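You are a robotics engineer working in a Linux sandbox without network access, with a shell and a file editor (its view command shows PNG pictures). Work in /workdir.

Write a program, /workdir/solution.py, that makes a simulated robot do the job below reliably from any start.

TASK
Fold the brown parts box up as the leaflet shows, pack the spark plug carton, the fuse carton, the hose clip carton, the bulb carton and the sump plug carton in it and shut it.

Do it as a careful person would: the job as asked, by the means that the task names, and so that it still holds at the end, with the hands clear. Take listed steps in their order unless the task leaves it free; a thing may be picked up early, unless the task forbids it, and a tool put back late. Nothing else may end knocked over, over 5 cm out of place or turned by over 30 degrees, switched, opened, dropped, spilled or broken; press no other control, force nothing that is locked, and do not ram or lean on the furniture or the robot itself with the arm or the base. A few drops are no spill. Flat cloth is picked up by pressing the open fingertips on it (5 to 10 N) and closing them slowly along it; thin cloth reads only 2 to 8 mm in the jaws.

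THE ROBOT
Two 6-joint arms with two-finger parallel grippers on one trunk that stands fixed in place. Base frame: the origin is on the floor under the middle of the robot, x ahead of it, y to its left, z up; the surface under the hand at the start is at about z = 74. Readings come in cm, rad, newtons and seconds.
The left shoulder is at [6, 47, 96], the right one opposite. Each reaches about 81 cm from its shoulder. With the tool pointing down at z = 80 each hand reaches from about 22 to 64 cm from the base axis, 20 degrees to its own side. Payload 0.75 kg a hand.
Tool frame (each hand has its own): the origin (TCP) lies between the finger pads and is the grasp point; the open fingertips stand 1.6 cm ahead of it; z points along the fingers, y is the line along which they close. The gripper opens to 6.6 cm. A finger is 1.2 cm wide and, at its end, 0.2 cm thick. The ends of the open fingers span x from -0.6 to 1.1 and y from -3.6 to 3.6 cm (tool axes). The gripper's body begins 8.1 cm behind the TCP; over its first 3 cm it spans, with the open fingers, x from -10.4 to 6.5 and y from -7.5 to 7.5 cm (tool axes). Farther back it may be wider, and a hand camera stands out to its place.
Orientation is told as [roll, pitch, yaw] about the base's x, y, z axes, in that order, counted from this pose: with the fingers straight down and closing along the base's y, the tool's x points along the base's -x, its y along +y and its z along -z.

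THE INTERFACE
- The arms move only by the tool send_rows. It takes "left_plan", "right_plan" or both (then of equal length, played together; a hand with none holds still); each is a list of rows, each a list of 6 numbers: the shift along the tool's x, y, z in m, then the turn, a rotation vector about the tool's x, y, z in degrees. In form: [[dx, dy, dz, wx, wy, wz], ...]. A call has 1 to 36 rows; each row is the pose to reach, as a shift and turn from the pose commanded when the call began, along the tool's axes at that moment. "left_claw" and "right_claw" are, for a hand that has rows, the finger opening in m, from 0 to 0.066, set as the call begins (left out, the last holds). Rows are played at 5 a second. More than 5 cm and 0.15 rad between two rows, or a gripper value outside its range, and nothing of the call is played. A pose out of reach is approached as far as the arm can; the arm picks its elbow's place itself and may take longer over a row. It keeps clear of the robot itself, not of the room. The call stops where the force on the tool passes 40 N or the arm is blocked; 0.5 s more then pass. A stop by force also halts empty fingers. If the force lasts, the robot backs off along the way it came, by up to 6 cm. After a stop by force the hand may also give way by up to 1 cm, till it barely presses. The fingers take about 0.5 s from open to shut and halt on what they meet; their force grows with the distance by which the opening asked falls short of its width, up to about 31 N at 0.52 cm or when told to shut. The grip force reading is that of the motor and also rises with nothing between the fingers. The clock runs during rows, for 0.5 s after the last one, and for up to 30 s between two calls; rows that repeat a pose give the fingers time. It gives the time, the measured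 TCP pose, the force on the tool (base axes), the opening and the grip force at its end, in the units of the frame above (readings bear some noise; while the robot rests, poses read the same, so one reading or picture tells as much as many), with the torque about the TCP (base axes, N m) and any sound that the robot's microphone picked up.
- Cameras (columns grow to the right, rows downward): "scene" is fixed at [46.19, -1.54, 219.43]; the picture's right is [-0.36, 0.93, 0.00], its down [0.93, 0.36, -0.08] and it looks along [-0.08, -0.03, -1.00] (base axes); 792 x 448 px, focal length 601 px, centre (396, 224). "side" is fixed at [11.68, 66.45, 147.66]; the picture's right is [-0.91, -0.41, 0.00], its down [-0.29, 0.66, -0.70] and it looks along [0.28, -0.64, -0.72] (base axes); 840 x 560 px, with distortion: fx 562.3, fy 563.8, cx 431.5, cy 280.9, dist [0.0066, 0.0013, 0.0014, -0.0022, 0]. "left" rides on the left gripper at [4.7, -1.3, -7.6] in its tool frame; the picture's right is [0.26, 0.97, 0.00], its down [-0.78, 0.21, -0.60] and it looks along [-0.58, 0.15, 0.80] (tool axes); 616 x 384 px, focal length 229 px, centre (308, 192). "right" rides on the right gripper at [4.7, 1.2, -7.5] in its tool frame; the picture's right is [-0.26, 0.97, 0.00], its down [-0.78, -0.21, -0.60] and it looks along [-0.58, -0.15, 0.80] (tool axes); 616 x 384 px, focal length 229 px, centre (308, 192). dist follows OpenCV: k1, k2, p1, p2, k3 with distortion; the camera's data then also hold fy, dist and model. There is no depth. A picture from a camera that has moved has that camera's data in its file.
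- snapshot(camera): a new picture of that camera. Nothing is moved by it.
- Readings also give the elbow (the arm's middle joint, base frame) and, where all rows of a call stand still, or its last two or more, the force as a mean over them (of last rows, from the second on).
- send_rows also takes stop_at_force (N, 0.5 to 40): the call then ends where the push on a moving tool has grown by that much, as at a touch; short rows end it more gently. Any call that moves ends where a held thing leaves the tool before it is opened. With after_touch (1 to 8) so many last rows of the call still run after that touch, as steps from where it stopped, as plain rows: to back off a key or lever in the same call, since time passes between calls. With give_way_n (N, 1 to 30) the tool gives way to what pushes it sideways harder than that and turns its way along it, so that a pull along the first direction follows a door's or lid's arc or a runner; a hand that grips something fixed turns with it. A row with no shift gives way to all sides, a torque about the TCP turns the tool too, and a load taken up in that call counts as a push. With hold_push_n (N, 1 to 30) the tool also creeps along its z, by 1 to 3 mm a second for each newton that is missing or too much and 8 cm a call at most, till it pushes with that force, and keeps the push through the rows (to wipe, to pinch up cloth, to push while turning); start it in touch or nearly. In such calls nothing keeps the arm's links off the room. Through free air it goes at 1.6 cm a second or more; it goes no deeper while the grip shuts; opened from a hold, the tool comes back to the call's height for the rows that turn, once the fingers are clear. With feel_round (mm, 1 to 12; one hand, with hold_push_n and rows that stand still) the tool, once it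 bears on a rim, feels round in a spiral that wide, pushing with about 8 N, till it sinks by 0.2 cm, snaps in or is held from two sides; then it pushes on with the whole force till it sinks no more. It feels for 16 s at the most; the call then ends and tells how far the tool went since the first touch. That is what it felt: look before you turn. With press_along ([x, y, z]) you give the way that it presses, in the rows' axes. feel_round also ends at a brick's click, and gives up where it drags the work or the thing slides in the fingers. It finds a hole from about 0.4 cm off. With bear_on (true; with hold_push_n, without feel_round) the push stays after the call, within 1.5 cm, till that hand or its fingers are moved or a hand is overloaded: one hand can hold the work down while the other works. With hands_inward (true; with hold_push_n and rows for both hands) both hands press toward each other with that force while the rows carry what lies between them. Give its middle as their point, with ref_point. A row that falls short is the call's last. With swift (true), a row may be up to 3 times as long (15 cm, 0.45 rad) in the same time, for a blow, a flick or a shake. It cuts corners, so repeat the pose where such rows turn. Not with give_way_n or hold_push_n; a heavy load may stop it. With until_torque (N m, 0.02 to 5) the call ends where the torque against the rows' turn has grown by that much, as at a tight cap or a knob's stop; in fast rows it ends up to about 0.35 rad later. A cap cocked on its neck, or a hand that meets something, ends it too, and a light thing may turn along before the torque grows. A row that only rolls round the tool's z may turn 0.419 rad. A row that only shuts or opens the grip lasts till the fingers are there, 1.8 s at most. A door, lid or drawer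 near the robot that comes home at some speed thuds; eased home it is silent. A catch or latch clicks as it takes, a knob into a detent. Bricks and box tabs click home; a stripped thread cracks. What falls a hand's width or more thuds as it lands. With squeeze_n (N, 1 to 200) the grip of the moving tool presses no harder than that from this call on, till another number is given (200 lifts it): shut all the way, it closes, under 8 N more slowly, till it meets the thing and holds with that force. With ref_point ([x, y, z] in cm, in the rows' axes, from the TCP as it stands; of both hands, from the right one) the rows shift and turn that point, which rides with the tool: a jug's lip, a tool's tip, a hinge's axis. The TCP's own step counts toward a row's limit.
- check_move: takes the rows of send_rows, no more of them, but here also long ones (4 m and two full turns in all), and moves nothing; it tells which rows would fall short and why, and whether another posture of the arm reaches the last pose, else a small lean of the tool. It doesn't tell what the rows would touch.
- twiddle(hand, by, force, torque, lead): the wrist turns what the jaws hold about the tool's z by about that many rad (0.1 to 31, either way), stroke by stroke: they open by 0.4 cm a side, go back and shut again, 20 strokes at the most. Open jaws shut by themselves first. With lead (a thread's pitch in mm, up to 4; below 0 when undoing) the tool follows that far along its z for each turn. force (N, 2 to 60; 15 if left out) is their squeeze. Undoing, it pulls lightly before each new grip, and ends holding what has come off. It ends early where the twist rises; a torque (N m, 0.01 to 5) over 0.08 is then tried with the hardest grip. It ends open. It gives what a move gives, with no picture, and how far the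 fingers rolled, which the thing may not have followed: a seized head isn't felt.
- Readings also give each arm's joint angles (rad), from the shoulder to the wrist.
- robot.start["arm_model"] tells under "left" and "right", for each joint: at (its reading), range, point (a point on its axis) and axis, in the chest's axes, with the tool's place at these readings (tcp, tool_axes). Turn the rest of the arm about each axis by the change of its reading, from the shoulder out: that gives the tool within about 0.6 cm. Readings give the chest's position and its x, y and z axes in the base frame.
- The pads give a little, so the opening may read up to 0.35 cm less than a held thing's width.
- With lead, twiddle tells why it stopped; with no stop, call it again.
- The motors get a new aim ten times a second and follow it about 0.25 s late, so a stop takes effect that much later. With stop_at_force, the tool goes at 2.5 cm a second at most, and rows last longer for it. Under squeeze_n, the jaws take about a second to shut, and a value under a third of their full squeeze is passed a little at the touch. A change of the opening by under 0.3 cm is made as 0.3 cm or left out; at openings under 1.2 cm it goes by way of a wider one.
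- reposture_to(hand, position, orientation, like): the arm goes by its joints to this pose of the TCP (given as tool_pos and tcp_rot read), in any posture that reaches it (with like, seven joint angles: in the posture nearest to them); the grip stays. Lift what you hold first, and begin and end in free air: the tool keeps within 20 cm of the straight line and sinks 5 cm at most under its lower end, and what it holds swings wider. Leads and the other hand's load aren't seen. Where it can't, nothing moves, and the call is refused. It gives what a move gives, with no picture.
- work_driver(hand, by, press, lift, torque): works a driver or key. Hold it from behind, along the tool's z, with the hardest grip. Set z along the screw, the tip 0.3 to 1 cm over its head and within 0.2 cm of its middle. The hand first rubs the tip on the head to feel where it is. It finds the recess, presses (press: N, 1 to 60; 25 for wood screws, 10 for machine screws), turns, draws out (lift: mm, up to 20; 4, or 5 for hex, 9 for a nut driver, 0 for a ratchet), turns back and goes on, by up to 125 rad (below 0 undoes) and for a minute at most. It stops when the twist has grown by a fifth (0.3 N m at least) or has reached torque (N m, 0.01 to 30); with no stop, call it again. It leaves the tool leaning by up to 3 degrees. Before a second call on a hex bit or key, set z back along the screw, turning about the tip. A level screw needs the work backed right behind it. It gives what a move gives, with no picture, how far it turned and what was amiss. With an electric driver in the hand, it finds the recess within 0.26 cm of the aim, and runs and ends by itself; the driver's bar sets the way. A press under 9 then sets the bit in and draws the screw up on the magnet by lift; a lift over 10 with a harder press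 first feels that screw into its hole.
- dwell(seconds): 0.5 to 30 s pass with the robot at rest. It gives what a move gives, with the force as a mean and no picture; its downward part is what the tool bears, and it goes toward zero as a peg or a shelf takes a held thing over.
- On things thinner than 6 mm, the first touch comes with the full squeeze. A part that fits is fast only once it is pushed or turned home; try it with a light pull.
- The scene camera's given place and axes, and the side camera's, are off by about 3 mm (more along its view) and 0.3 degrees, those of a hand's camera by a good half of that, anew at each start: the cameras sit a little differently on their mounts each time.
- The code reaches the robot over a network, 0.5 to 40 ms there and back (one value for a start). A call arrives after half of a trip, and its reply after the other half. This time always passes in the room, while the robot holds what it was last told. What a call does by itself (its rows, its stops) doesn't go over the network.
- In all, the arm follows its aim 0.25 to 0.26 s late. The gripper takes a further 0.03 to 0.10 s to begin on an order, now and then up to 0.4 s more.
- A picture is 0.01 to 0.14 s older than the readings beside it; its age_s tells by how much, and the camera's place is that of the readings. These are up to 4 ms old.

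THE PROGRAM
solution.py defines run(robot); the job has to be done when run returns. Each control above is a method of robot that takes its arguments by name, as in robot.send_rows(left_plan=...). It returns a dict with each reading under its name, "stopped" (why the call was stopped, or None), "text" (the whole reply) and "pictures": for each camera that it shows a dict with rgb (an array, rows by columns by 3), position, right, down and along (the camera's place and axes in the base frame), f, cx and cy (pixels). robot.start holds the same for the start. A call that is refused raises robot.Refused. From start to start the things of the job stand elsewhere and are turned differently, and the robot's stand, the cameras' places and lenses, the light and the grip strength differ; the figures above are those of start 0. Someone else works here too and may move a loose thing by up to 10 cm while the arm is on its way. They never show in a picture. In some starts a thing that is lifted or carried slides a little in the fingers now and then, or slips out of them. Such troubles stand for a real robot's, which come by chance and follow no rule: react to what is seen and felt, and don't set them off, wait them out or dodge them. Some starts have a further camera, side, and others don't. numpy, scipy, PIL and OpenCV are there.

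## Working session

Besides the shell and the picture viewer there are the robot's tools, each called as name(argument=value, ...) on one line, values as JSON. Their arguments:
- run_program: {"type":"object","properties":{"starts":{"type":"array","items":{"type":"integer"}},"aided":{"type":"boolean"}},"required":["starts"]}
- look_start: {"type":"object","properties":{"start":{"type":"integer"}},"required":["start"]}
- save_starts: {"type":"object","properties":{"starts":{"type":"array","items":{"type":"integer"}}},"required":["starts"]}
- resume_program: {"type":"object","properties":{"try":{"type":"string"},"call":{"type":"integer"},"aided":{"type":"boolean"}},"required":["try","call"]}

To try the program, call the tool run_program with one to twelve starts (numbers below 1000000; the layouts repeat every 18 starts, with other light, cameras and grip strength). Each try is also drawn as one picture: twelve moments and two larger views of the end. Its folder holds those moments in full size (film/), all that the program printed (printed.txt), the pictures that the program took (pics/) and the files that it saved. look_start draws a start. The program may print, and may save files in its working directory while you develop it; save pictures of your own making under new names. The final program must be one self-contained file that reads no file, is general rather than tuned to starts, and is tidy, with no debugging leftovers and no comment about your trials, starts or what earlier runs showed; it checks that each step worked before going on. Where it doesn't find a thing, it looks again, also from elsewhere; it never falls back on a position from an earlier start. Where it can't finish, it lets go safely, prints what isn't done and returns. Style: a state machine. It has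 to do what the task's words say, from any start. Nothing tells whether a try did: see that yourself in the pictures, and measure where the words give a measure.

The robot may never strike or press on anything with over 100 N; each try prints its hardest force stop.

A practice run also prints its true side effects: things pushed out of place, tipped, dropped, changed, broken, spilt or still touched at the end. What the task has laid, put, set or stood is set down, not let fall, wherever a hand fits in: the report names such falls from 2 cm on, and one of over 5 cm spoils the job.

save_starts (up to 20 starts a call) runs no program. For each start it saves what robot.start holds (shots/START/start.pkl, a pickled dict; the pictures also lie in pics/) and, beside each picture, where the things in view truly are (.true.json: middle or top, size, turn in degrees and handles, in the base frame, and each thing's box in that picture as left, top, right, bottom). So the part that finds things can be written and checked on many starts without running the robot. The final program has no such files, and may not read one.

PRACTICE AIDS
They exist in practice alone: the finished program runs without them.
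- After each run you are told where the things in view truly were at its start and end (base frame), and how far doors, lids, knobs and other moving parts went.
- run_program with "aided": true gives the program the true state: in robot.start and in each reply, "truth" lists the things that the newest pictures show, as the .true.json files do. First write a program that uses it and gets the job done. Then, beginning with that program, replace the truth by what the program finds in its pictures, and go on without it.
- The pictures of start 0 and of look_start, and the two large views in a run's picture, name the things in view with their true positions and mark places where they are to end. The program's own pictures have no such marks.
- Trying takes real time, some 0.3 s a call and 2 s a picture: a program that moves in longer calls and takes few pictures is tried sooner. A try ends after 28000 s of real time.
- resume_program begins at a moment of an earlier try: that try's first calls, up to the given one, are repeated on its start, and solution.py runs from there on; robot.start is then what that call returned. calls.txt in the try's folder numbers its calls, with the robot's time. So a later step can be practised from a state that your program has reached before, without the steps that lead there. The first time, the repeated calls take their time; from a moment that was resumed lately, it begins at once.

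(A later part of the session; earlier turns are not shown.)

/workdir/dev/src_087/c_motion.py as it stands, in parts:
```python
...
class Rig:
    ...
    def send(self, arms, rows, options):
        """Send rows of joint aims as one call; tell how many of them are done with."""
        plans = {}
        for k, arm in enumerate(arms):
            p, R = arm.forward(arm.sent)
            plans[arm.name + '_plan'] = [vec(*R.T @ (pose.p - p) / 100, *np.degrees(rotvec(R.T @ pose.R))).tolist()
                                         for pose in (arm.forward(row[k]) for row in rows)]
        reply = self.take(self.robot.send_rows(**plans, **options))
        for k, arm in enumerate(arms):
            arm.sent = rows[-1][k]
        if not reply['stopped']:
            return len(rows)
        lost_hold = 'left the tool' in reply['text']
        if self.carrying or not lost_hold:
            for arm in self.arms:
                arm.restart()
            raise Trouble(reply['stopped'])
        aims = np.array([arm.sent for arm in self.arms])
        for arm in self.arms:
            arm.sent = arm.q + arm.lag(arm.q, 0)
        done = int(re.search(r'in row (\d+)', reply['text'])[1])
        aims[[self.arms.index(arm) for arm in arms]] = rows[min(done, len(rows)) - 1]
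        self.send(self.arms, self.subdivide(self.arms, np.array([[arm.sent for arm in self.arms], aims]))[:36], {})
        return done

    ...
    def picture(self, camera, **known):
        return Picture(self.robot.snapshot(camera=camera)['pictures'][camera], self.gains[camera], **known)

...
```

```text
truly, at the end (base frame, cm): brown parts box middle [36.1, -1.4, 74.1], turned -1.0 degrees; spark plug carton middle [40.2, -3.7, 75.4], turned 0.0 degrees; brown parts box inside top [36.1, -1.2, 74.3], turned -1.0 degrees; fuse carton middle [31.5, -4.1, 75.3], turned -1.0 degrees; hose clip carton middle [36.1, 1.8, 75.5], turned -91.0 degrees; bulb carton middle [40.9, 1.5, 75.4], turned 90.0 degrees; sump plug carton middle [30.8, 1.0, 75.4], turned 89.0 degrees; amber lens middle [37.8, 81.2, 75.9], turned -90.0 degrees
truly, parts that move: brown parts box lid flap turns from 90 (shut) to 0 (open) degrees: 0 at the start, -25.8 to 117 on the way, 85.6 at the end; brown parts box lid turns from 90 (shut) to 0 (open) degrees: 0 at the start, -0.1 to 94.2 on the way, 94.2 at the end; brown parts box left lid wing turns from 90 (shut) to 0 (open) degrees: 0 at the start, 0 to 155.5 on the way, 92.8 at the end; brown parts box right lid wing turns from 90 (shut) to 0 (open) degrees: 0 at the start, 0 to 153.7 on the way, 91.4 at the end; brown parts box back wall turns from 90 (shut) to 0 (open) degrees: -0 at the start, -2.7 to 90.6 on the way, 89.7 at the end; brown parts box left back ear turns from 90 (shut) to 0 (open) degrees: 0 at the start, -57.5 to 169.1 on the way, 100.2 at the end; brown parts box left side turns from 90 (shut) to 0 (open) degrees: 0 at the start, 0 to 154.5 on the way, 90.1 at the end; brown parts box right back ear turns from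 90 (shut) to 0 (open) degrees: 0 at the start, -72 to 156.8 on the way, 92.5 at the end
The box is folded, packed and shut.

start 80: the program ran to its end; ended at 1051 s after 640 calls; force stops 0; side effects: none; picture: runs/087_start80/film.png
truly, at the start (base frame, cm): brown parts box middle [38.9, 14.3, 74.1], turned 171.0 degrees; spark plug carton middle [32.0, 49.0, 75.1], turned 36.0 degrees; brown parts box inside top [38.9, 14.2, 74.3], turned 171.0 degrees; fuse carton middle [56.1, 45.9, 75.0], turned 164.0 degrees; hose clip carton middle [43.1, 39.2, 75.2], turned -160.0 degrees; bulb carton middle [38.5, -49.3, 75.1], turned 134.0 degrees; sump plug carton middle [50.5, -32.3, 75.1], turned -40.0 degrees; brown parts box front wall middle [40.5, 24.3, 74.1], turned to -0.0 degrees (shut 90.0, open 0.0); brown parts box wall top middle [41.0, 27.2, 74.1], turned to -0.0 degrees (shut 90.0, open 0.0); brown parts box inner wall middle [41.5, 30.1, 74.1], turned to -0.0 degrees (shut 90.0, open 0.0); brown parts box right front ear middle [27.9, 26.3, 74.1], turned to -0.0 degrees (shut 90.0, open 0.0); brown parts box left front ear middle [53.1, 22.1, 74.1], turned to -0.0 degrees (shut 90.0, open 0.0); brown parts box right side middle [26.2, 16.4, 74.1], turned to 0.0 degrees (shut 90.0, open 0.0); brown parts box right lid wing middle [24.1, -3.5, 74.1], turned to 0.0 degrees (shut 90.0, open 0.0); brown parts box left side middle [51.5, 12.2, 74.1], turned to 0.0 degrees (shut 90.0, open 0.0); brown parts box lid middle [35.7, -5.1, 74.1], turned to 0.0 degrees (shut 90.0, open 0.0)
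truly, at the end (base frame, cm): brown parts box middle [36.3, 1.8, 74.1], turned -180.0 degrees; spark plug carton middle [40.4, 4.5, 75.4], turned 0.0 degrees; brown parts box inside top [36.3, 1.6, 74.3], turned -180.0 degrees; fuse carton middle [31.9, 4.4, 75.3], turned -179.0 degrees; hose clip carton middle [36.5, -1.2, 75.5], turned 90.0 degrees; bulb carton middle [41.1, -0.6, 75.4], turned -90.0 degrees; sump plug carton middle [31.1, -1.0, 75.4], turned 91.0 degrees; amber lens middle [32.8, 81.2, 75.9], turned -90.0 degrees; clear lens middle [32.8, 90.9, 75.9], turned -90.0 degrees; chrome bezel middle [43.8, 89.6, 76.0], turned -90.0 degrees
truly, parts that move: brown parts box front wall turns from 90 (shut) to 0 (open) degrees: -0 at the start, -0.1 to 90.6 on the way, 89.5 at the end; brown parts box wall top turns from 90 (shut) to 0 (open) degrees: -0 at the start, -0.4 to 94.9 on the way, 91.2 at the end; brown parts box inner wall turns from 90 (shut) to 0 (open) degrees: -0 at the start, -0.1 to 140.3 on the way, 88 at the end; brown parts box right front ear turns from 90 (shut) to 0 (open) degrees: -0 at the start, -60.5 to 150.7 on the way, 89.6 at the end; brown parts box left front ear turns from 90 (shut) to 0 (open) degrees: -0 at the start, -68.5 to 150.8 on the way, 89.6 at the end; brown parts box right side turns from 90 (shut) to 0 (open) degrees: 0 at the start, 0 to 155.7 on the way, 90.2 at the end; brown parts box right lid wing turns from 90 (shut) to 0 (open) degrees: 0 at the start, 0 to 152.2 on the way, 90.7 at the end; brown parts box left side turns from 90 (shut) to 0 (open) degrees: 0 at the start, 0 to 158 on the way, 90.3 at the end
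The box is folded, packed and shut.

start 81: the program ran to its end; ended at 1113 s after 669 calls; force stops 0; side effects: none; picture: runs/087_start81/film.png
truly, at the start (base frame, cm): brown parts box middle [43.3, 3.7, 74.1], turned 171.0 degrees; spark plug carton middle [26.3, 44.3, 75.1], turned 0.0 degrees; brown parts box inside top [43.3, 3.6, 74.3], turned 171.0 degrees; fuse carton middle [36.9, 43.5, 75.0], turned 117.0 degrees; hose clip carton middle [42.2, 33.8, 75.2], turned 141.0 degrees; bulb carton middle [50.1, -31.8, 75.1], turned 116.0 degrees; sump plug carton middle [65.7, -33.5, 75.1], turned 178.0 degrees; brown parts box right back ear middle [29.2, -4.3, 74.1], turned to 0.0 degrees (shut 90.0, open 0.0); brown parts box right lid wing middle [28.8, -14.3, 74.1], turned to 0.0 degrees (shut 90.0, open 0.0); brown parts box right side middle [30.6, 5.6, 74.1], turned to 0.0 degrees (shut 90.0, open 0.0); brown parts box inner wall middle [45.7, 19.6, 74.1], turned to -0.0 degrees (shut 90.0, open 0.0); brown parts box back wall middle [41.8, -6.2, 74.1], turned to -0.0 degrees (shut 90.0, open 0.0); brown parts box right front ear middle [32.1, 15.5, 74.1], turned to -0.0 degrees (shut 90.0, open 0.0); brown parts box wall top middle [45.3, 16.6, 74.1], turned to -0.0 degrees (shut 90.0, open 0.0); brown parts box lid middle [40.4, -15.7, 74.1], turned to -0.0 degrees (shut 90.0, open 0.0); brown parts box front wall middle [44.8, 13.7, 74.1], turned to -0.0 degrees (shut 90.0, open 0.0)
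truly, at the end (base frame, cm): brown parts box middle [36.6, 1.9, 74.1], turned -179.0 degrees; spark plug carton middle [40.5, 4.9, 75.4], turned 1.0 degrees; brown parts box inside top [36.6, 1.7, 74.3], turned -179.0 degrees; fuse carton middle [32.2, 4.2, 75.3], turned -178.0 degrees; bulb carton middle [41.5, -1.0, 75.4], turned -89.0 degrees; sump plug carton middle [31.6, -1.0, 75.4], turned -89.0 degrees; amber lens middle [37.8, 76.2, 75.9], turned -90.0 degrees; clear lens middle [37.8, 85.9, 75.9], turned -90.0 degrees; red lens middle [37.8, 95.6, 75.9], turned -90.0 degrees; chrome bezel middle [48.8, 84.6, 76.0], turned -90.0 degrees
truly, parts that move: brown parts box right back ear turns from 90 (shut) to 0 (open) degrees: 0 at the start, -52.2 to 169 on the way, 100 at the end; brown parts box right lid wing turns from 90 (shut) to 0 (open) degrees: 0 at the start, 0 to 155.7 on the way, 92.3 at the end; brown parts box right side turns from 90 (shut) to 0 (open) degrees: 0 at the start, 0 to 153 on the way, 90.2 at the end; brown parts box inner wall turns from 90 (shut) to 0 (open) degrees: -0 at the start, -0.4 to 139.9 on the way, 88.4 at the end; brown parts box back wall turns from 90 (shut) to 0 (open) degrees: -0 at the start, -1.9 to 90.6 on the way, 87.8 at the end; brown parts box right front ear turns from 90 (shut) to 0 (open) degrees: -0 at the start, -52 to 150.9 on the way, 89.6 at the end; brown parts box wall top turns from 90 (shut) to 0 (open) degrees: -0 at the start, -0.5 to 93.1 on the way, 90.8 at the end; brown parts box lid turns from 90 (shut) to 0 (open) degrees: -0 at the start, -1.5 to 94.6 on the way, 94.6 at the end
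The box is folded, packed and shut.

start 82: the program ran to its end; ended at 1046 s after 633 calls; force stops 0; side effects: none; picture: runs/087_start82/film.png
truly, at the start (base frame, cm): brown parts box middle [42.6, 4.8, 74.1], turned -174.0 degrees; spark plug carton middle [31.6, 30.9, 75.1], turned 39.0 degrees; brown parts box inside top [42.6, 4.7, 74.3], turned -174.0 degrees; fuse carton middle [64.3, 34.3, 75.0], turned 89.0 degrees; hose clip carton middle [35.3, 41.6, 75.2], turned 37.0 degrees; bulb carton middle [25.8, -39.1, 75.1], turned -57.0 degrees; sump plug carton middle [53.7, -40.7, 75.1], turned 44.0 degrees; brown parts box inner wall middle [40.9, 20.8, 74.1], turned to -0.0 degrees (shut 90.0, open 0.0); brown parts box wall top middle [41.2, 17.8, 74.1], turned to -0.0 degrees (shut 90.0, open 0.0); brown parts box front wall middle [41.5, 14.9, 74.1], turned to -0.0 degrees (shut 90.0, open 0.0); brown parts box right front ear middle [28.8, 13.4, 74.1], turned to -0.0 degrees (shut 90.0, open 0.0); brown parts box right lid wing middle [33.1, -16.2, 74.1], turned to 0.0 degrees (shut 90.0, open 0.0); brown parts box right back ear middle [30.9, -6.5, 74.1], turned to 0.0 degrees (shut 90.0, open 0.0); brown parts box lid middle [44.7, -14.7, 74.1], turned to -0.0 degrees (shut 90.0, open 0.0); brown parts box back wall middle [43.7, -5.2, 74.1], turned to -0.0 degrees (shut 90.0, open 0.0); brown parts box right side middle [29.9, 3.5, 74.1], turned to 0.0 degrees (shut 90.0, open 0.0)
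truly, at the end (base frame, cm): brown parts box middle [36.2, 1.9, 74.1], turned -178.0 degrees; spark plug carton middle [40.2, 4.9, 75.4], turned 2.0 degrees; brown parts box inside top [36.3, 1.7, 74.3], turned -178.0 degrees; fuse carton middle [31.5, 3.9, 75.7], turned -178.0 degrees; hose clip carton middle [36.2, -1.1, 75.5], turned -89.0 degrees; bulb carton middle [41.3, -0.7, 75.4], turned -88.0 degrees; sump plug carton middle [31.1, -0.8, 75.4], turned 92.0 degrees; chrome bezel middle [48.8, 84.6, 76.0], turned -90.0 degrees; bezel rest middle [48.8, 84.6, 74.8], turned -90.0 degrees
truly, parts that move: brown parts box inner wall turns from 90 (shut) to 0 (open) degrees: -0 at the start, -0.4 to 138.5 on the way, 87.8 at the end; brown parts box wall top turns from 90 (shut) to 0 (open) degrees: -0 at the start, -0.7 to 94.2 on the way, 91.5 at the end; brown parts box front wall turns from 90 (shut) to 0 (open) degrees: -0 at the start, -0 to 90.6 on the way, 89.5 at the end; brown parts box right front ear turns from 90 (shut) to 0 (open) degrees: -0 at the start, -59.1 to 150.6 on the way, 89.6 at the end; brown parts box right lid wing turns from 90 (shut) to 0 (open) degrees: 0 at the start, 0 to 153.1 on the way, 90.7 at the end; brown parts box right back ear turns from 90 (shut) to 0 (open) degrees: 0 at the start, -62.6 to 167.5 on the way, 99.1 at the end; brown parts box lid turns from 90 (shut) to 0 (open) degrees: -0 at the start, -0.2 to 94.9 on the way, 94.8 at the end; brown parts box back wall turns from 90 (shut) to 0 (open) degrees: -0 at the start, -1.4 to 90.5 on the way, 87.9 at the end
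The box is folded, packed and shut.

start 83: the program ran to its end; ended at 1160 s after 706 calls; force stops 0; side effects: none; picture: runs/087_start83/film.png
truly, at the start (base frame, cm): brown parts box middle [45.1, 1.1, 74.1], turned 159.0 degrees; spark plug carton middle [42.7, 37.9, 75.1], turned -79.0 degrees; brown parts box inside top [45.1, 0.9, 74.3], turned 159.0 degrees; fuse carton middle [59.9, 24.8, 75.0], turned -13.0 degrees; hose clip carton middle [41.3, 27.8, 75.2], turned 66.0 degrees; bulb carton middle [30.1, -39.8, 75.1], turned -54.0 degrees; sump plug carton middle [51.5, -33.4, 75.1], turned -175.0 degrees; brown parts box right lid wing middle [27.1, -13.4, 74.1], turned to 0.0 degrees (shut 90.0, open 0.0); brown parts box lid middle [38.2, -17.3, 74.1], turned to 0.0 degrees (shut 90.0, open 0.0); brown parts box lid flap middle [35.0, -25.8, 74.1], turned to 0.0 degrees (shut 90.0, open 0.0); brown parts box right back ear middle [29.6, -3.8, 74.1], turned to 0.0 degrees (shut 90.0, open 0.0); brown parts box back wall middle [41.6, -8.3, 74.1], turned to -0.0 degrees (shut 90.0, open 0.0); brown parts box right front ear middle [36.7, 15.0, 74.1], turned to -0.0 degrees (shut 90.0, open 0.0); brown parts box right side middle [33.2, 5.6, 74.1], turned to 0.0 degrees (shut 90.0, open 0.0); brown parts box left lid wing middle [49.0, -21.7, 74.1], turned to 0.0 degrees (shut 90.0, open 0.0); brown parts box left back ear middle [53.6, -12.8, 74.1], turned to 0.0 degrees (shut 90.0, open 0.0)
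truly, at the end (base frame, cm): brown parts box middle [36.2, 1.6, 74.1], turned 179.0 degrees; spark plug carton middle [40.4, 4.3, 75.4], turned -2.0 degrees; brown parts box inside top [36.2, 1.5, 74.3], turned 179.0 degrees; fuse carton middle [31.7, 4.1, 75.3], turned -1.0 degrees; hose clip carton middle [36.5, -1.4, 75.5], turned 87.0 degrees; bulb carton middle [41.1, -0.8, 75.4], turned 90.0 degrees; sump plug carton middle [31.3, -1.3, 75.4], turned -90.0 degrees; amber lens middle [32.8, 71.2, 75.9], turned -90.0 degrees; clear lens middle [32.8, 80.9, 75.9], turned -90.0 degrees; chrome bezel middle [43.8, 79.6, 76.0], turned -90.0 degrees; red lens middle [32.8, 90.6, 75.9], turned -90.0 degrees; bezel rest middle [43.8, 79.6, 74.8], turned -90.0 degrees
truly, parts that move: brown parts box right lid wing turns from 90 (shut) to 0 (open) degrees: 0 at the start, 0 to 154.7 on the way, 91.9 at the end; brown parts box lid turns from 90 (shut) to 0 (open) degrees: 0 at the start, -0.2 to 94.9 on the way, 94.6 at the end; brown parts box lid flap turns from 90 (shut) to 0 (open) degrees: 0 at the start, -21.5 to 120.6 on the way, 85.2 at the end; brown parts box right back ear turns from 90 (shut) to 0 (open) degrees: 0 at the start, -57.7 to 163.4 on the way, 96.5 at the end; brown parts box back wall turns from 90 (shut) to 0 (open) degrees: -0 at the start, -1.9 to 90.7 on the way, 88.6 at the end; brown parts box right front ear turns from 90 (shut) to 0 (open) degrees: -0 at the start, -57.7 to 150.9 on the way, 89.6 at the end; brown parts box right side turns from 90 (shut) to 0 (open) degrees: 0 at the start, 0 to 154.6 on the way, 90.2 at the end; brown parts box left lid wing turns from 90 (shut) to 0 (open) degrees: 0 at the start, 0 to 150.5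 on the way, 89.6 at the end
The box is folded, packed and shut.

start 84: the program ran to its end; ended at 1196 s after 724 calls; force stops 0; side effects: none; picture: runs/087_start84/film.png
truly, at the start (base frame, cm): brown parts box middle [39.5, 0.4, 74.1], turned -160.0 degrees; spark plug carton middle [38.8, 42.1, 75.1], turned 33.0 degrees; brown parts box inside top [39.5, 0.2, 74.3], turned -160.0 degrees; fuse carton middle [44.3, 29.7, 75.0], turned -91.0 degrees; hose clip carton middle [59.1, 25.3, 75.2], turned -107.0 degrees; bulb carton middle [37.6, -34.4, 75.1], turned 115.0 degrees; sump plug carton middle [37.9, -42.5, 75.1], turned -158.0 degrees; brown parts box right back ear middle [30.9, -13.5, 74.1], turned to 0.0 degrees (shut 90.0, open 0.0); brown parts box right side middle [27.4, -4.1, 74.1], turned to 0.0 degrees (shut 90.0, open 0.0); brown parts box back wall middle [43.0, -9.1, 74.1], turned to -0.0 degrees (shut 90.0, open 0.0); brown parts box right lid wing middle [35.4, -22.4, 74.1], turned to 0.0 degrees (shut 90.0, open 0.0); brown parts box lid middle [46.3, -18.0, 74.1], turned to 0.0 degrees (shut 90.0, open 0.0); brown parts box inner wall middle [33.9, 15.4, 74.1], turned to -0.0 degrees (shut 90.0, open 0.0); brown parts box wall top middle [34.9, 12.6, 74.1], turned to -0.0 degrees (shut 90.0, open 0.0); brown parts box front wall middle [35.9, 9.8, 74.1], turned to -0.0 degrees (shut 90.0, open 0.0); brown parts box right front ear middle [24.0, 5.3, 74.1], turned to -0.0 degrees (shut 90.0, open 0.0)
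truly, at the end (base frame, cm): brown parts box middle [36.5, 1.7, 74.1], turned -179.0 degrees; spark plug carton middle [40.3, 4.6, 75.4], turned 2.0 degrees; fuse carton middle [31.8, 4.4, 75.3], turned 1.0 degrees; hose clip carton middle [36.7, -1.3, 75.5], turned -90.0 degrees; bulb carton middle [41.4, -0.6, 75.4], turned -89.0 degrees; sump plug carton middle [31.6, -1.0, 75.4], turned -90.0 degrees; amber lens middle [37.8, 76.2, 75.9], turned -90.0 degrees; clear lens middle [37.8, 85.9, 75.9], turned -90.0 degrees; chrome bezel middle [48.8, 84.6, 76.0], turned -90.0 degrees; red lens middle [37.8, 95.6, 75.9], turned -90.0 degrees
truly, parts that move: brown parts box right back ear turns from 90 (shut) to 0 (open) degrees: 0 at the start, -59.5 to 166.2 on the way, 98.4 at the end; brown parts box right side turns from 90 (shut) to 0 (open) degrees: 0 at the start, 0 to 155.1 on the way, 90.4 at the end; brown parts box back wall turns from 90 (shut) to 0 (open) degrees: -0 at the start, -0.3 to 90.6 on the way, 89.5 at the end; brown parts box right lid wing turns from 90 (shut) to 0 (open) degrees: 0 at the start, 0 to 153.2 on the way, 91.1 at the end; brown parts box lid turns from 90 (shut) to 0 (open) degrees: 0 at the start, -0.2 to 94.7 on the way, 93.7 at the end; brown parts box inner wall turns from 90 (shut) to 0 (open) degrees: -0 at the start, -0.1 to 140.1 on the way, 90.6 at the end; brown parts box wall top turns from 90 (shut) to 0 (open) degrees: -0 at the start, -0.4 to 91.6 on the way, 88.6 at the end; brown parts box front wall turns from 90 (shut) to 0 (open) degrees: -0 at the start, -0 to 90.6 on the way, 89.5 at the end
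Could not fold the sides up: stopped in row 2 (left hand): the held thing left the tool; the commanded pose is now the measured one
The box is folded, packed and shut.

start 85: the program ran to its end; ended at 1144 s after 696 calls; force stops 0; side effects: none; picture: runs/087_start85/film.png
truly, at the start (base frame, cm): brown parts box middle [41.0, -6.7, 74.1], turned 158.0 degrees; spark plug carton middle [63.8, 8.3, 75.1], turned -98.0 degrees; brown parts box inside top [41.0, -6.9, 74.3], turned 158.0 degrees; fuse carton middle [45.0, 23.2, 75.0], turned 165.0 degrees; hose clip carton middle [21.8, 28.9, 75.2], turned -90.0 degrees; bulb carton middle [42.5, -44.6, 75.1], turned 72.0 degrees; sump plug carton middle [25.9, -45.2, 75.1], turned -138.0 degrees; brown parts box left lid wing middle [44.5, -29.6, 74.1], turned to 0.0 degrees (shut 90.0, open 0.0); brown parts box left back ear middle [49.2, -20.8, 74.1], turned to 0.0 degrees (shut 90.0, open 0.0); brown parts box right front ear middle [32.9, 7.3, 74.1], turned to -0.0 degrees (shut 90.0, open 0.0); brown parts box lid middle [33.7, -24.9, 74.1], turned to -0.0 degrees (shut 90.0, open 0.0); brown parts box right side middle [29.1, -2.0, 74.1], turned to 0.0 degrees (shut 90.0, open 0.0); brown parts box lid flap middle [30.4, -33.4, 74.1], turned to 0.0 degrees (shut 90.0, open 0.0); brown parts box wall top middle [45.9, 5.4, 74.1], turned to -0.0 degrees (shut 90.0, open 0.0); leaflet middle [72.9, -23.7, 87.3], turned -106.0 degrees; brown parts box front wall middle [44.8, 2.6, 74.1], turned to -0.0 degrees (shut 90.0, open 0.0)
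truly, at the end (base frame, cm): brown parts box middle [36.0, 1.7, 74.1], turned -180.0 degrees; spark plug carton middle [39.9, 4.4, 75.4], turned 0.0 degrees; brown parts box inside top [36.0, 1.5, 74.3], turned -180.0 degrees; fuse carton middle [31.3, 4.2, 75.3], turned -179.0 degrees; hose clip carton middle [35.7, -1.3, 75.5], turned 91.0 degrees; bulb carton middle [41.2, -0.3, 75.4], turned 90.0 degrees; sump plug carton middle [30.8, -1.0, 75.4], turned 91.0 degrees; chrome bezel middle [48.8, 74.6, 76.0], turned -90.0 degrees
truly, parts that move: brown parts box left lid wing turns from 90 (shut) to 0 (open) degrees: 0 at the start, 0 to 152.1 on the way, 90.5 at the end; brown parts box left back ear turns from 90 (shut) to 0 (open) degrees: 0 at the start, -40.5 to 162.2 on the way, 95.8 at the end; brown parts box right front ear turns from 90 (shut) to 0 (open) degrees: -0 at the start, -47.8 to 150.9 on the way, 89.6 at the end; brown parts box lid turns from 90 (shut) to 0 (open) degrees: -0 at the start, -1.6 to 94.7 on the way, 94.6 at the end; brown parts box right side turns from 90 (shut) to 0 (open) degrees: 0 at the start, 0 to 151.8 on the way, 90.2 at the end; brown parts box lid flap turns from 90 (shut) to 0 (open) degrees: 0 at the start, -19.8 to 119.7 on the way, 85.2 at the end; brown parts box wall top turns from 90 (shut) to 0 (open) degrees: -0 at the start, -0.5 to 94.9 on the way, 91.5 at the end; brown parts box front wall turns from 90 (shut) to 0 (open) degrees: -0 at the start, -0 to 90.6 on the way, 89.5 at the end
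The box is folded, packed and shut.

start 86: the program ran to its end; ended at 1160 s after 710 calls; force stops 0; side effects: none; picture: runs/087_start86/film.png
truly, at the start (base frame, cm): brown parts box middle [35.1, -3.8, 74.1], turned 145.0 degrees; spark plug carton middle [29.3, 34.5, 75.1], turned -163.0 degrees; brown parts box inside top [35.0, -4.0, 74.3], turned 145.0 degrees; fuse carton middle [32.2, 22.2, 75.0], turned 117.0 degrees; hose clip carton middle [56.1, 22.1, 75.2], turned 164.0 degrees; bulb carton middle [35.2, -42.4, 75.1], turned 135.0 degrees; sump plug carton middle [56.4, -46.1, 75.1], turned 38.0 degrees; brown parts box right front ear middle [30.4, 11.7, 74.1], turned to -0.0 degrees (shut 90.0, open 0.0); brown parts box front wall middle [40.9, 4.4, 74.1], turned to -0.0 degrees (shut 90.0, open 0.0); brown parts box wall top middle [42.6, 6.9, 74.1], turned to -0.0 degrees (shut 90.0, open 0.0); brown parts box inner wall middle [44.3, 9.3, 74.1], turned to -0.0 degrees (shut 90.0, open 0.0); brown parts box right side middle [24.6, 3.5, 74.1], turned to 0.0 degrees (shut 90.0, open 0.0); brown parts box back wall middle [29.3, -12.1, 74.1], turned to -0.0 degrees (shut 90.0, open 0.0); brown parts box left back ear middle [39.8, -19.4, 74.1], turned to 0.0 degrees (shut 90.0, open 0.0); brown parts box lid middle [23.8, -19.9, 74.1], turned to -0.0 degrees (shut 90.0, open 0.0); brown parts box left lid wing middle [33.2, -26.9, 74.1], turned to 0.0 degrees (shut 90.0, open 0.0)
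truly, at the end (base frame, cm): brown parts box middle [35.3, 1.6, 74.1], turned -179.0 degrees; spark plug carton middle [39.3, 4.6, 75.4], turned -179.0 degrees; brown parts box inside top [35.3, 1.4, 74.3], turned -179.0 degrees; fuse carton middle [30.6, 3.8, 75.3], turned -180.0 degrees; hose clip carton middle [35.1, -1.6, 75.5], turned 90.0 degrees; bulb carton middle [40.1, -0.9, 75.4], turned -90.0 degrees; sump plug carton middle [30.2, -1.3, 75.4], turned 90.0 degrees; amber lens middle [37.8, 66.2, 75.9], turned -90.0 degrees; clear lens middle [37.8, 75.9, 75.9], turned -90.0 degrees; red lens middle [37.8, 85.6, 75.9], turned -90.0 degrees; chrome bezel middle [48.8, 74.6, 76.0], turned -90.0 degrees; bezel rest middle [48.8, 74.6, 74.8], turned -90.0 degrees
truly, parts that move: brown parts box right front ear turns from 90 (shut) to 0 (open) degrees: -0 at the start, -58.2 to 151.2 on the way, 89.6 at the end; brown parts box front wall turns from 90 (shut) to 0 (open) degrees: -0 at the start, -0 to 90.6 on the way, 89.5 at the end; brown parts box wall top turns from 90 (shut) to 0 (open) degrees: -0 at the start, -0.3 to 94.9 on the way, 91.5 at the end; brown parts box inner wall turns from 90 (shut) to 0 (open) degrees: -0 at the start, -0 to 138.2 on the way, 87.7 at the end; brown parts box right side turns from 90 (shut) to 0 (open) degrees: 0 at the start, 0 to 154.8 on the way, 89.7 at the end; brown parts box back wall turns from 90 (shut) to 0 (open) degrees: -0 at the start, -2.8 to 90.5 on the way, 87.8 at the end; brown parts box left back ear turns from 90 (shut) to 0 (open) degrees: 0 at the start, -67.3 to 156.5 on the way, 92.3 at the end; brown parts box lid turns from 90 (shut) to 0 (open) degrees: -0 at the start, -0.1 to 94.8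 on the way, 94.8 at the end
The box is folded, packed and shut.

start 87: the program ran to its end; ended at 1111 s after 675 calls; force stops 0; side effects: none; picture: runs/087_start87/film.png
truly, at the start (base frame, cm): brown parts box middle [44.2, 5.6, 74.1], turned 171.0 degrees; spark plug carton middle [38.7, 34.1, 75.1], turned -120.0 degrees; brown parts box inside top [44.2, 5.4, 74.3], turned 171.0 degrees; fuse carton middle [25.4, 27.9, 75.0], turned 162.0 degrees; hose clip carton middle [45.3, 48.1, 75.2], turned 133.0 degrees; bulb carton middle [25.6, -28.0, 75.1], turned 14.0 degrees; sump plug carton middle [58.5, -28.8, 75.1], turned 2.0 degrees; brown parts box right lid wing middle [29.5, -12.2, 74.1], turned to 0.0 degrees (shut 90.0, open 0.0); brown parts box right back ear middle [30.0, -2.3, 74.1], turned to 0.0 degrees (shut 90.0, open 0.0); brown parts box lid middle [41.1, -13.8, 74.1], turned to 0.0 degrees (shut 90.0, open 0.0); brown parts box back wall middle [42.6, -4.3, 74.1], turned to -0.0 degrees (shut 90.0, open 0.0); brown parts box inner wall middle [46.8, 21.4, 74.1], turned to -0.0 degrees (shut 90.0, open 0.0); brown parts box wall top middle [46.3, 18.5, 74.1], turned to -0.0 degrees (shut 90.0, open 0.0); brown parts box lid flap middle [39.7, -22.8, 74.1], turned to 0.0 degrees (shut 90.0, open 0.0); brown parts box right side middle [31.6, 7.6, 74.1], turned to 0.0 degrees (shut 90.0, open 0.0); brown parts box front wall middle [45.8, 15.6, 74.1], turned to -0.0 degrees (shut 90.0, open 0.0)
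truly, at the end (base frame, cm): brown parts box middle [35.1, 1.5, 74.1], turned 179.0 degrees; spark plug carton middle [39.3, 4.2, 75.4], turned 179.0 degrees; brown parts box inside top [35.1, 1.3, 74.3], turned 179.0 degrees; fuse carton middle [30.5, 3.9, 75.3], turned 0.0 degrees; hose clip carton middle [35.2, -1.4, 75.5], turned 89.0 degrees; bulb carton middle [40.0, -1.4, 75.4], turned 89.0 degrees; sump plug carton middle [30.0, -1.1, 75.4], turned 89.0 degrees; amber lens middle [37.8, 76.2, 75.9], turned -90.0 degrees; clear lens middle [37.8, 85.9, 75.9], turned -90.0 degrees
truly, parts that move: brown parts box right lid wing turns from 90 (shut) to 0 (open) degrees: 0 at the start, 0 to 153 on the way, 91.3 at the end; brown parts box right back ear turns from 90 (shut) to 0 (open) degrees: 0 at the start, -58 to 169.7 on the way, 100.5 at the end; brown parts box lid turns from 90 (shut) to 0 (open) degrees: 0 at the start, -1.5 to 94.9 on the way, 94.8 at the end; brown parts box back wall turns from 90 (shut) to 0 (open) degrees: -0 at the start, -2.3 to 90.6 on the way, 87.8 at the end; brown parts box inner wall turns from 90 (shut) to 0 (open) degrees: -0 at the start, -0.1 to 140.8 on the way, 88 at the end; brown parts box wall top turns from 90 (shut) to 0 (open) degrees: -0 at the start, -0.4 to 94.8 on the way, 91.3 at the end; brown parts box lid flap turns from 90 (shut) to 0 (open) degrees: 0 at the start, -19.8 to 121.9 on the way, 84.9 at the end; brown parts box right side turns from 90 (shut) to 0 (open) degrees: 0 at the start, 0 to 154.6 on the way, 90.4 at the end
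Could not pack the cartons: stopped in row 7 (left hand): the held thing left the tool; the commanded pose is now the measured one
The box is folded, packed and shut.
```

```bash
cd /workdir; cat src/e_*.py
```

```text
# ---------------------------------------------------------------- handling the cartons

# Where each carton's middle is lowered into the box, the way its length lies, and how far it is then
# drawn in, so that the rim of the floor stays free for the lid's wings and flap.
Slot = namedtuple('Slot', 'x y along nudge', defaults=[0.0])
SLOTS = {'spark plug': Slot(-4.1, -2.7, X), 'fuse': Slot(5.3, -2.55, X, -0.5), 'hose clip': Slot(-0.15, 2.9, Y),
         'bulb': Slot(-5.0, 2.5, Y), 'sump plug': Slot(5.0, 2.6, Y)}
Transfer = namedtuple('Transfer', 'cost arm grip gap source target')


def combine(outer, inner):
    return Pose(outer.p + outer.R @ inner.p, outer.R @ inner.R)


class CartonHandling(Workplace):
    """Picks cartons up and sets them down, on the bench or in the box."""

    def plan_transfer(self, carton, target, snug=0.1):
        """The best way to hold a carton so that it can be taken up and set down at a target."""
        obstacles, width, best = self.obstacles(carton), carton.size[1], Transfer(math.inf, *[None] * 5)

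        def options(arm, pose, grip, gaps, limit):
            for each in (pose, Pose(pose.p, pose.R @ HALF_TURN)):
                tool = combine(each, grip)
                for gap in gaps:
                    crowding = self.crowding(arm, tool, gap, obstacles)
                    if crowding < limit:
                        strain = 0.15 * abs(arm.solve(tool)[5]) + max(0, np.linalg.norm(arm.wrist(tool)) - 56) / 3
                        yield 4 * max(crowding, 0) + strain + gaps[0] - gap, gap, each

        for pitch in (0, 15, -15, 30, -30):
            R = rot(Y * math.radians(pitch)) @ TOOL_DOWN
            grip = Pose(Z * (carton.size[2] / 2 - 0.75) + R @ (0.8 * Z - FINGERTIP), R)
            for arm in self.arms:
                picks = list(options(arm, carton.pose, grip, (min(width + 2.2, OPEN), width + 1.2), 0.1))
                places = picks and list(options(arm, target, grip, (width + 0.5,), snug))
                if places:
                    pick, place = (min(each, key=lambda option: option[0]) for each in (picks, places))
                    cost = abs(pitch) / 25 + pick[0] + place[0]
                    if cost < best.cost:
                        best = Transfer(cost, arm, grip, pick[1], pick[2], place[2])
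        return best if best.arm else None

    def travel(self, arm, pose, above, claw=None):
        """Go to some height above a pose, over whatever part of the box stands in between."""
        card, start = self.box.surface(), arm.goal
        way = np.linspace(start.p[:2], pose.p[:2], 20)
        beneath = card[cKDTree(way).query(card[:, :2])[0] < 8, 2]
        level = beneath.max(initial=TABLE + 2.5) + 4.5
        if start.p[2] < level:
            self.rise(arm, level - start.p[2])
        self.swing(arm, arm.raised(pose, max(above, level - pose.p[2])), claw=claw)
        self.go(arm, [arm.raised(pose, above)], step=2, rest=2, learn=True)

    def spot(self, arm, carton):
        """Locate a carton with a hand's camera near where it should be; tell how far off it was."""
        expected = carton.pose.p
        if not (carton.search(self.hand_picture(arm), self.bench & around(expected, 13))
                or carton.search(self.scene_picture(), self.bench)):
            raise Trouble(f'the {carton.name} carton is not where it was')
        return np.linalg.norm(carton.pose.p - expected)

    def transfer(self, carton, plan, nudge=0.0):
        """Carry a carton as planned. False if it turns out to lie elsewhere, and is left alone."""
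        arm, width = plan.arm, carton.size[1]
        self.stow_all(but=arm)
        carton.pose = plan.source
        self.travel(arm, combine(carton.pose, plan.grip), 7, plan.gap)
        if self.spot(arm, carton) > 1.2 or turn_between(carton.pose.R, plan.source.R) > 0.35:
            return False
        pick = combine(carton.pose, plan.grip)
        self.go(arm, [arm.raised(pick, 2.6)], step=2, rest=1, learn=True)
        self.settle(arm, 0.15)
        self.go(arm, [pick], step=0.7, rest=1)
        self.go(arm, [pick], claw=0, rest=4)
        if abs(arm.gap - width + 0.15) > 0.45:
            self.rise(arm, 7, claw=plan.gap)
            return False
        held = (carton.pose.p - arm.pose.p) @ arm.pose.R
        self.carrying = arm, pick
        self.travel(arm, combine(plan.target, plan.grip), 7)
        if arm.gap < width - 0.7:
            raise Trouble(f'the {carton.name} carton slipped out')
        self.set_down(carton, plan, held, nudge * self.box.axes[:, 0])
        return True

    def set_down(self, carton, plan, held, nudge):
        """Lower a held carton onto its target by feel, since it may have slid down in the fingers."""
        arm, R = plan.arm, plan.target.R @ plan.grip.R
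        nominal = Pose(plan.target.p - R @ (held * [1, 0, 1]), R)
        self.go(arm, [arm.raised(nominal, 2.8)], step=1.5, rest=1, learn=True)
        self.settle(arm, 0.12)
        for height in (1.3, 0.95, 0.6, 0.25, -0.1):
            place = arm.raised(Pose(nominal.p + nudge * (height < 1), R), height)
            self.go(arm, [place], step=0.5, rest=1)
            if arm.force[2] > 4.5:
                break
        self.carrying = None
        self.go(arm, [place], claw=carton.size[1] + 0.6, rest=3)
        self.go(arm, [arm.raised(place, 2.5)], step=0.8)
        self.rise(arm, 6, rest=1)
        carton.pose = Pose(plan.target.p + nudge, plan.target.R)
        self.spot(arm, carton)

    def put_back(self):
        """Return a carton that is still in the fingers to where it was taken from."""
        (arm, pick), self.carrying = self.carrying, None
        if arm.gap > 1.5:
            self.travel(arm, pick, 4)
            self.go(arm, [pick], step=0.7, rest=2)

    def nearest_arm(self, carton):
        return self.arms[int(carton.pose.p[1] < 0)]

    def free_spots(self, carton, keep_free):
        """Poses on the bench with room for a carton and for fingers round it, the best first."""
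        barred = keep_free | ~self.bench | (MAP_X < PLATFORM_EDGE + 5)[:, None]
        others = cKDTree(np.vstack([each.points()[:, :2] for each in self.cartons if each is not carton]))
        spots = MAP_POINTS[::4, ::4].reshape(-1, 3) + Z * carton.size[2] / 2
        spots = spots[np.linalg.norm((spots - self.nearest_arm(carton).shoulder)[:, :2], axis=1) < 56]
        with_margin = grid(*zip(-carton.size / 2 - 1, carton.size / 2 + 1), step=1.5)
        rated = []
        for axes in (carton.pose.R, np.eye(3), frame(Z, Y)):
            covered = spots[:, None] + with_margin @ axes.T
            clearance = others.query(covered[..., :2])[0].min(1)
            cost = np.linalg.norm(spots - carton.pose.p, axis=1) + 10 * (2.4 - clearance).clip(0)
            rated += [(cost[k], Pose(spots[k], axes))
                      for k in np.flatnonzero((clearance > 0.8) & ~barred[map_index(covered)].any(1))]
        poses = []
        for _, pose in sorted(rated, key=lambda each: each[0]):
            if len(poses) < 12 and all(each.R is not pose.R or np.linalg.norm(each.p - pose.p) > 4.5 for each in poses):
                poses.append(pose)
        return poses

    def set_aside(self, carton, keep_free):
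        """Move a carton to a free spot, or slide it into the open if the fingers can't get round it."""
        for spot in self.free_spots(carton, keep_free):
            plan = self.plan_transfer(carton, spot)
            if plan:
                return self.transfer(carton, plan)
        return self.slide(carton)

    def slide(self, carton):
        """Press a fingertip on a carton and draw it some way into the open, along its length lest it roll."""
        arm = self.nearest_arm(carton)
        obstacles, top = self.obstacles(carton), carton.pose.p + Z * carton.size[2] / 2
        shifts = [8 * rot(Z * turn) @ carton.pose.R[:, 0] for turn in np.radians((0, 30, 150, 180, 210, 330))]
        points = carton.points()
        shifts = [shift for shift in shifts if self.bench[map_index(points + shift)].all()]
        if not shifts:
            raise Trouble(f'there is no room to slide the {carton.name} carton')

        def openness(shift):
            return min(obstacles.query(points + shift / 3)[0].min() * 3, obstacles.query(points + shift)[0].min(),
                       (points + shift)[:, 0].min() - PLATFORM_EDGE - 3,
                       (66 - np.linalg.norm((top + shift - arm.shoulder)[:2])) / 2)

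        tracks = [top + ahead * unit(shift) + [0 * shift, shift]
                  for shift in sorted(shifts, key=openness, reverse=True)[:2] for ahead in (-0.9, 0, 0.9)]
        press, end = self.pressing(arm, tracks, [obstacles] * 3)
        shift = end.p - press.p
        self.stow_all(but=arm)
        self.travel(arm, press, 7, 0)
        before = carton.pose.p
        if self.spot(arm, carton) < 1.2:
            press = Pose(press.p + carton.pose.p - before, press.R)
            self.reach(arm, arm.raised(press, 1), 2, 0)
            self.go(arm, [press], step=0.3)
            self.play(arm.line([press], rest=2, push=-5 * Z))
            self.play(arm.line([Pose(press.p + shift, press.R)], step=0.7, rest=1, push=unit(shift) - 5 * Z))
            self.let_go(arm, 7)
            carton.pose = Pose(carton.pose.p + shift, carton.pose.R)
            self.spot(arm, carton)

    def clear_room(self, place):
        """Set aside the cartons that are in the way of the box at a place, or on its way there."""
        needed = self.room_needed(place)
        keep_free = needed | self.room_needed(PACKING_PLACE)
        for _ in range(3 * len(self.cartons)):
            in_the_way = [carton for carton in self.cartons
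                          if carton not in self.packed and needed[map_index(carton.points())].any()]
            if not in_the_way:
                return
            self.set_aside(in_the_way[0], keep_free)
        raise Trouble('cartons are still in the way')

    def bring_box_to(self, place, slack=1.0):
        """Clear the way and slide the box to a place."""
        for _ in range(4):
            self.clear_room(place)
            if self.is_at(place, slack):
                return
            self.drag_box(place)
        if not self.is_at(place, 2 * slack):
            raise Trouble('the box does not slide to its place')

    def lies_inside(self, carton):
        local = self.box.local(carton.points())
        return abs(local[:, 0]).max() < 9.2 and -5.2 < local[:, 1].min() and local[:, 1].max() < 6.9

    def cartons_show(self):
        """Whether the cartons' colours can be seen from above inside the box."""
        picture = self.scene_picture()
        pixels = picture.project(self.box.world(grid((-8, 8), (-4.5, 5.5), (2.5, 2.6), step=0.5)))[None]
        return sum(picture.sample(colour, pixels).mean() for colour in ('green', 'red', 'blue')) > 0.02

    def slot(self, carton):
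        """A carton's pose in the box; in the back row, midway between what stands before and behind it."""
        x, y, along, _ = SLOTS[carton.name]
        if along is Y:
            things = self.box.local(np.vstack([self.box.surface()] + [each.points() for each in self.packed]))
            lane = things[(abs(things[:, 0] - x) < carton.size[1] / 2 + 0.3) & (things[:, 2] > 1), 1]
            y = np.clip((lane[lane < y].max() + lane[lane > y].min(initial=7)) / 2, y - 0.3, y + 0.4)
        return Pose(self.box.world((x, y, CARD + carton.size[2] / 2)), frame(Z, self.box.axes @ along))

    def pack_carton(self, carton):
        for _ in range(8):
            plan = self.plan_transfer(carton, self.slot(carton), snug=0.7)
            if plan is None:
                self.set_aside(carton, self.room_needed(PACKING_PLACE))
            elif self.transfer(carton, plan, SLOTS[carton.name].nudge):
                self.look()
                if self.lies_inside(carton):
                    return self.packed.append(carton)
        raise Trouble(f'the {carton.name} carton does not go into the box')
```

```bash
cd /workdir; ls runs/087_start67/pics | grep png | tr '\n' ' ' | tail -c 1500; echo; awk '{print $1,$2,$4}' runs/087_start67/calls.txt | sed -n 560,680p | sed 's/send_rows/r/; s/snapshot/SNAP/' | tr '\n' ';'; cat dev/w.py
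```

```text
71_left.png 472_right.png 473_scene.png 488_left.png 489_right.png 490_scene.png 503_left.png 504_right.png 505_scene.png 516_left.png 517_right.png 518_scene.png 528_left.png 529_right.png 530_scene.png 542_left.png 543_right.png 544_scene.png 550_left.png 561_left.png 562_scene.png 565_left.png 576_left.png 577_scene.png 580_left.png 591_left.png 592_scene.png 595_left.png 606_left.png 607_scene.png 610_left.png 620_left.png 621_scene.png 624_left.png 634_left.png 635_scene.png 638_left.png 647_left.png 648_scene.png 651_left.png 662_left.png 663_scene.png 672_scene.png 673_scene.png 675_left.png 676_scene.png 679_left.png 689_left.png 690_scene.png 693_left.png 704_left.png 705_scene.png 708_left.png 718_left.png 719_scene.png 722_left.png 731_left.png 732_scene.png 735_left.png 746_left.png 747_scene.png 750_left.png 758_left.png 761_left.png 772_left.png 773_scene.png 776_left.png 786_left.png 787_scene.png 796_scene.png 797_scene.png 799_left.png 800_scene.png 803_left.png 812_left.png 813_scene.png 816_left.png 827_left.png 828_scene.png 831_left.png 841_left.png 842_scene.png 845_left.png 856_left.png 857_scene.png 860_left.png 871_left.png 874_left.png 884_left.png 885_scene.png 888_left.png 899_left.png 902_left.png 912_left.png 913_scene.png 922_scene.png 923_scene.png 925_left.png 926_scene.png 929_left.png 939_left.png 942_left.png 953_left.png 956_left.png 967_left.png 968_scene.png 971_left.png 982_left.png 983_scene.png 986_left.png 997_left.png 998_scene.png 
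560 917.0 r;561 917.9 r;562 919.2 r;563 920.5 r;564 923.7 r;565 925.0 r;566 926.1 r;567 926.1 SNAP;568 927.1 SNAP;569 931.2 r;570 932.3 r;571 932.3 SNAP;572 935.0 r;573 935.9 r;574 936.8 r;575 937.8 r;576 939.1 r;577 940.2 r;578 943.3 r;579 944.5 r;580 945.6 r;581 945.6 SNAP;582 946.5 SNAP;583 950.5 r;584 951.6 r;585 951.6 SNAP;586 954.2 r;587 955.2 r;588 956.1 r;589 957.0 r;590 958.3 r;591 959.5 r;592 962.6 r;593 963.7 r;594 964.8 r;595 964.8 SNAP;596 965.8 SNAP;597 969.7 r;598 970.8 r;599 970.8 SNAP;600 973.4 r;601 974.3 r;602 975.2 r;603 976.6 r;604 977.7 r;605 980.8 r;606 982.0 r;607 983.2 r;608 983.2 SNAP;609 984.0 SNAP;610 987.9 r;611 989.1 r;612 989.1 SNAP;613 991.6 r;614 992.5 r;615 993.4 r;616 994.3 r;617 995.2 r;618 996.5 r;619 997.7 r;620 1000.8 r;621 1001.9 r;622 1003.0 r;623 1003.0 SNAP;624 1003.9 SNAP;625 1006.7 r;626 1007.9 r;627 1009.0 r;628 1010.1 r;629 1011.2 r;630 1012.0 r;631 1018.7 r;632 1019.4 r;633 1019.4 SNAP;634 1019.6 SNAP;635 1024.5 r;636 1024.5 SNAP;637 1024.6 SNAP;638 1028.4 r;639 1029.6 r;640 1029.6 SNAP;641 1032.3 r;642 1033.3 r;643 1034.2 r;644 1035.1 r;645 1036.6 r;646 1037.8 r;647 1040.9 r;648 1042.0 r;649 1043.1 r;650 1043.1 SNAP;651 1044.1 SNAP;652 1048.2 r;653 1049.3 r;654 1049.3 SNAP;655 1052.0 r;656 1052.9 r;657 1053.8 r;658 1054.8 r;659 1055.7 r;660 1057.0 r;661 1058.1 r;662 1061.2 r;663 1062.4 r;664 1063.5 r;665 1063.5 SNAP;666 1064.5 SNAP;667 1068.4 r;668 1069.5 r;669 1069.5 SNAP;670 1072.2 r;671 1073.1 r;672 1074.0 r;673 1075.0 r;674 1076.3 r;675 1077.4 r;676 1080.5 r;677 1081.6 r;678 1082.8 r;679 1082.8 SNAP;680 1083.6 SNAP;# w.py run cam n,n,n [x0,y0,x1,y1] [width]
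from devjob import *
name='watch.pkl' if glob.glob(f'/workdir/runs/{sys.argv[1]}*/watch.pkl') and not os.environ.get('LOG') else 'log.pkl'
L=[l for l in loadlog(sys.argv[1],name) if l['cam'] in sys.argv[2].split(',')]
ns=[int(x) for x in sys.argv[3].split(',')]; L=[min(L,key=lambda l:abs(l['n']-n)) for n in ns]
W=int(sys.argv[5]) if len(sys.argv)>5 else 640; ims=[]
for l in L:
    im=l['pic']['rgb'][:,:,::-1]
    if len(sys.argv)>4 and sys.argv[4]!='-': x0,y0,x1,y1=map(int,sys.argv[4].split(',')); im=im[y0:y1,x0:x1]
    H=ims[0].shape[0] if ims else W*im.shape[0]//im.shape[1]
    im=cv2.resize(im,(W,H),interpolation=cv2.INTER_CUBIC); im=(255*(im/255.)**.7).astype(np.uint8)
    cv2.putText(im,f"{l['n']} {l['tag'][-20:]}",(4,16),0,.55,(0,255,255),2); ims.append(im)
k=min(len(ims),1920//W)
while len(ims)%k: ims.append(ims[0]*0)
cv2.imwrite('/workdir/dev/v.png',np.vstack([np.hstack(ims[i:i+k]) for i in range(0,len(ims),k)]))
```

```bash
cd /workdir/dev; cat > m.py <<'E'
import sys,cv2,numpy as np
run=sys.argv[1]; ims=[cv2.resize(cv2.imread(f'/workdir/runs/{run}/pics/{n}.png'),(616,384)) for n in sys.argv[2:]]
for im,n in zip(ims,sys.argv[2:]): cv2.putText(im,n,(4,16),0,.55,(0,255,255),2)
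while len(ims)%3: ims.append(ims[0]*0)
cv2.imwrite('v.png',np.vstack([np.hstack(ims[i:i+3]) for i in range(0,len(ims),3)]))
E
python m.py 087_start67 550_left 561_left 562_scene 565_left 576_left 577_scene
```

```text
(no output)
```

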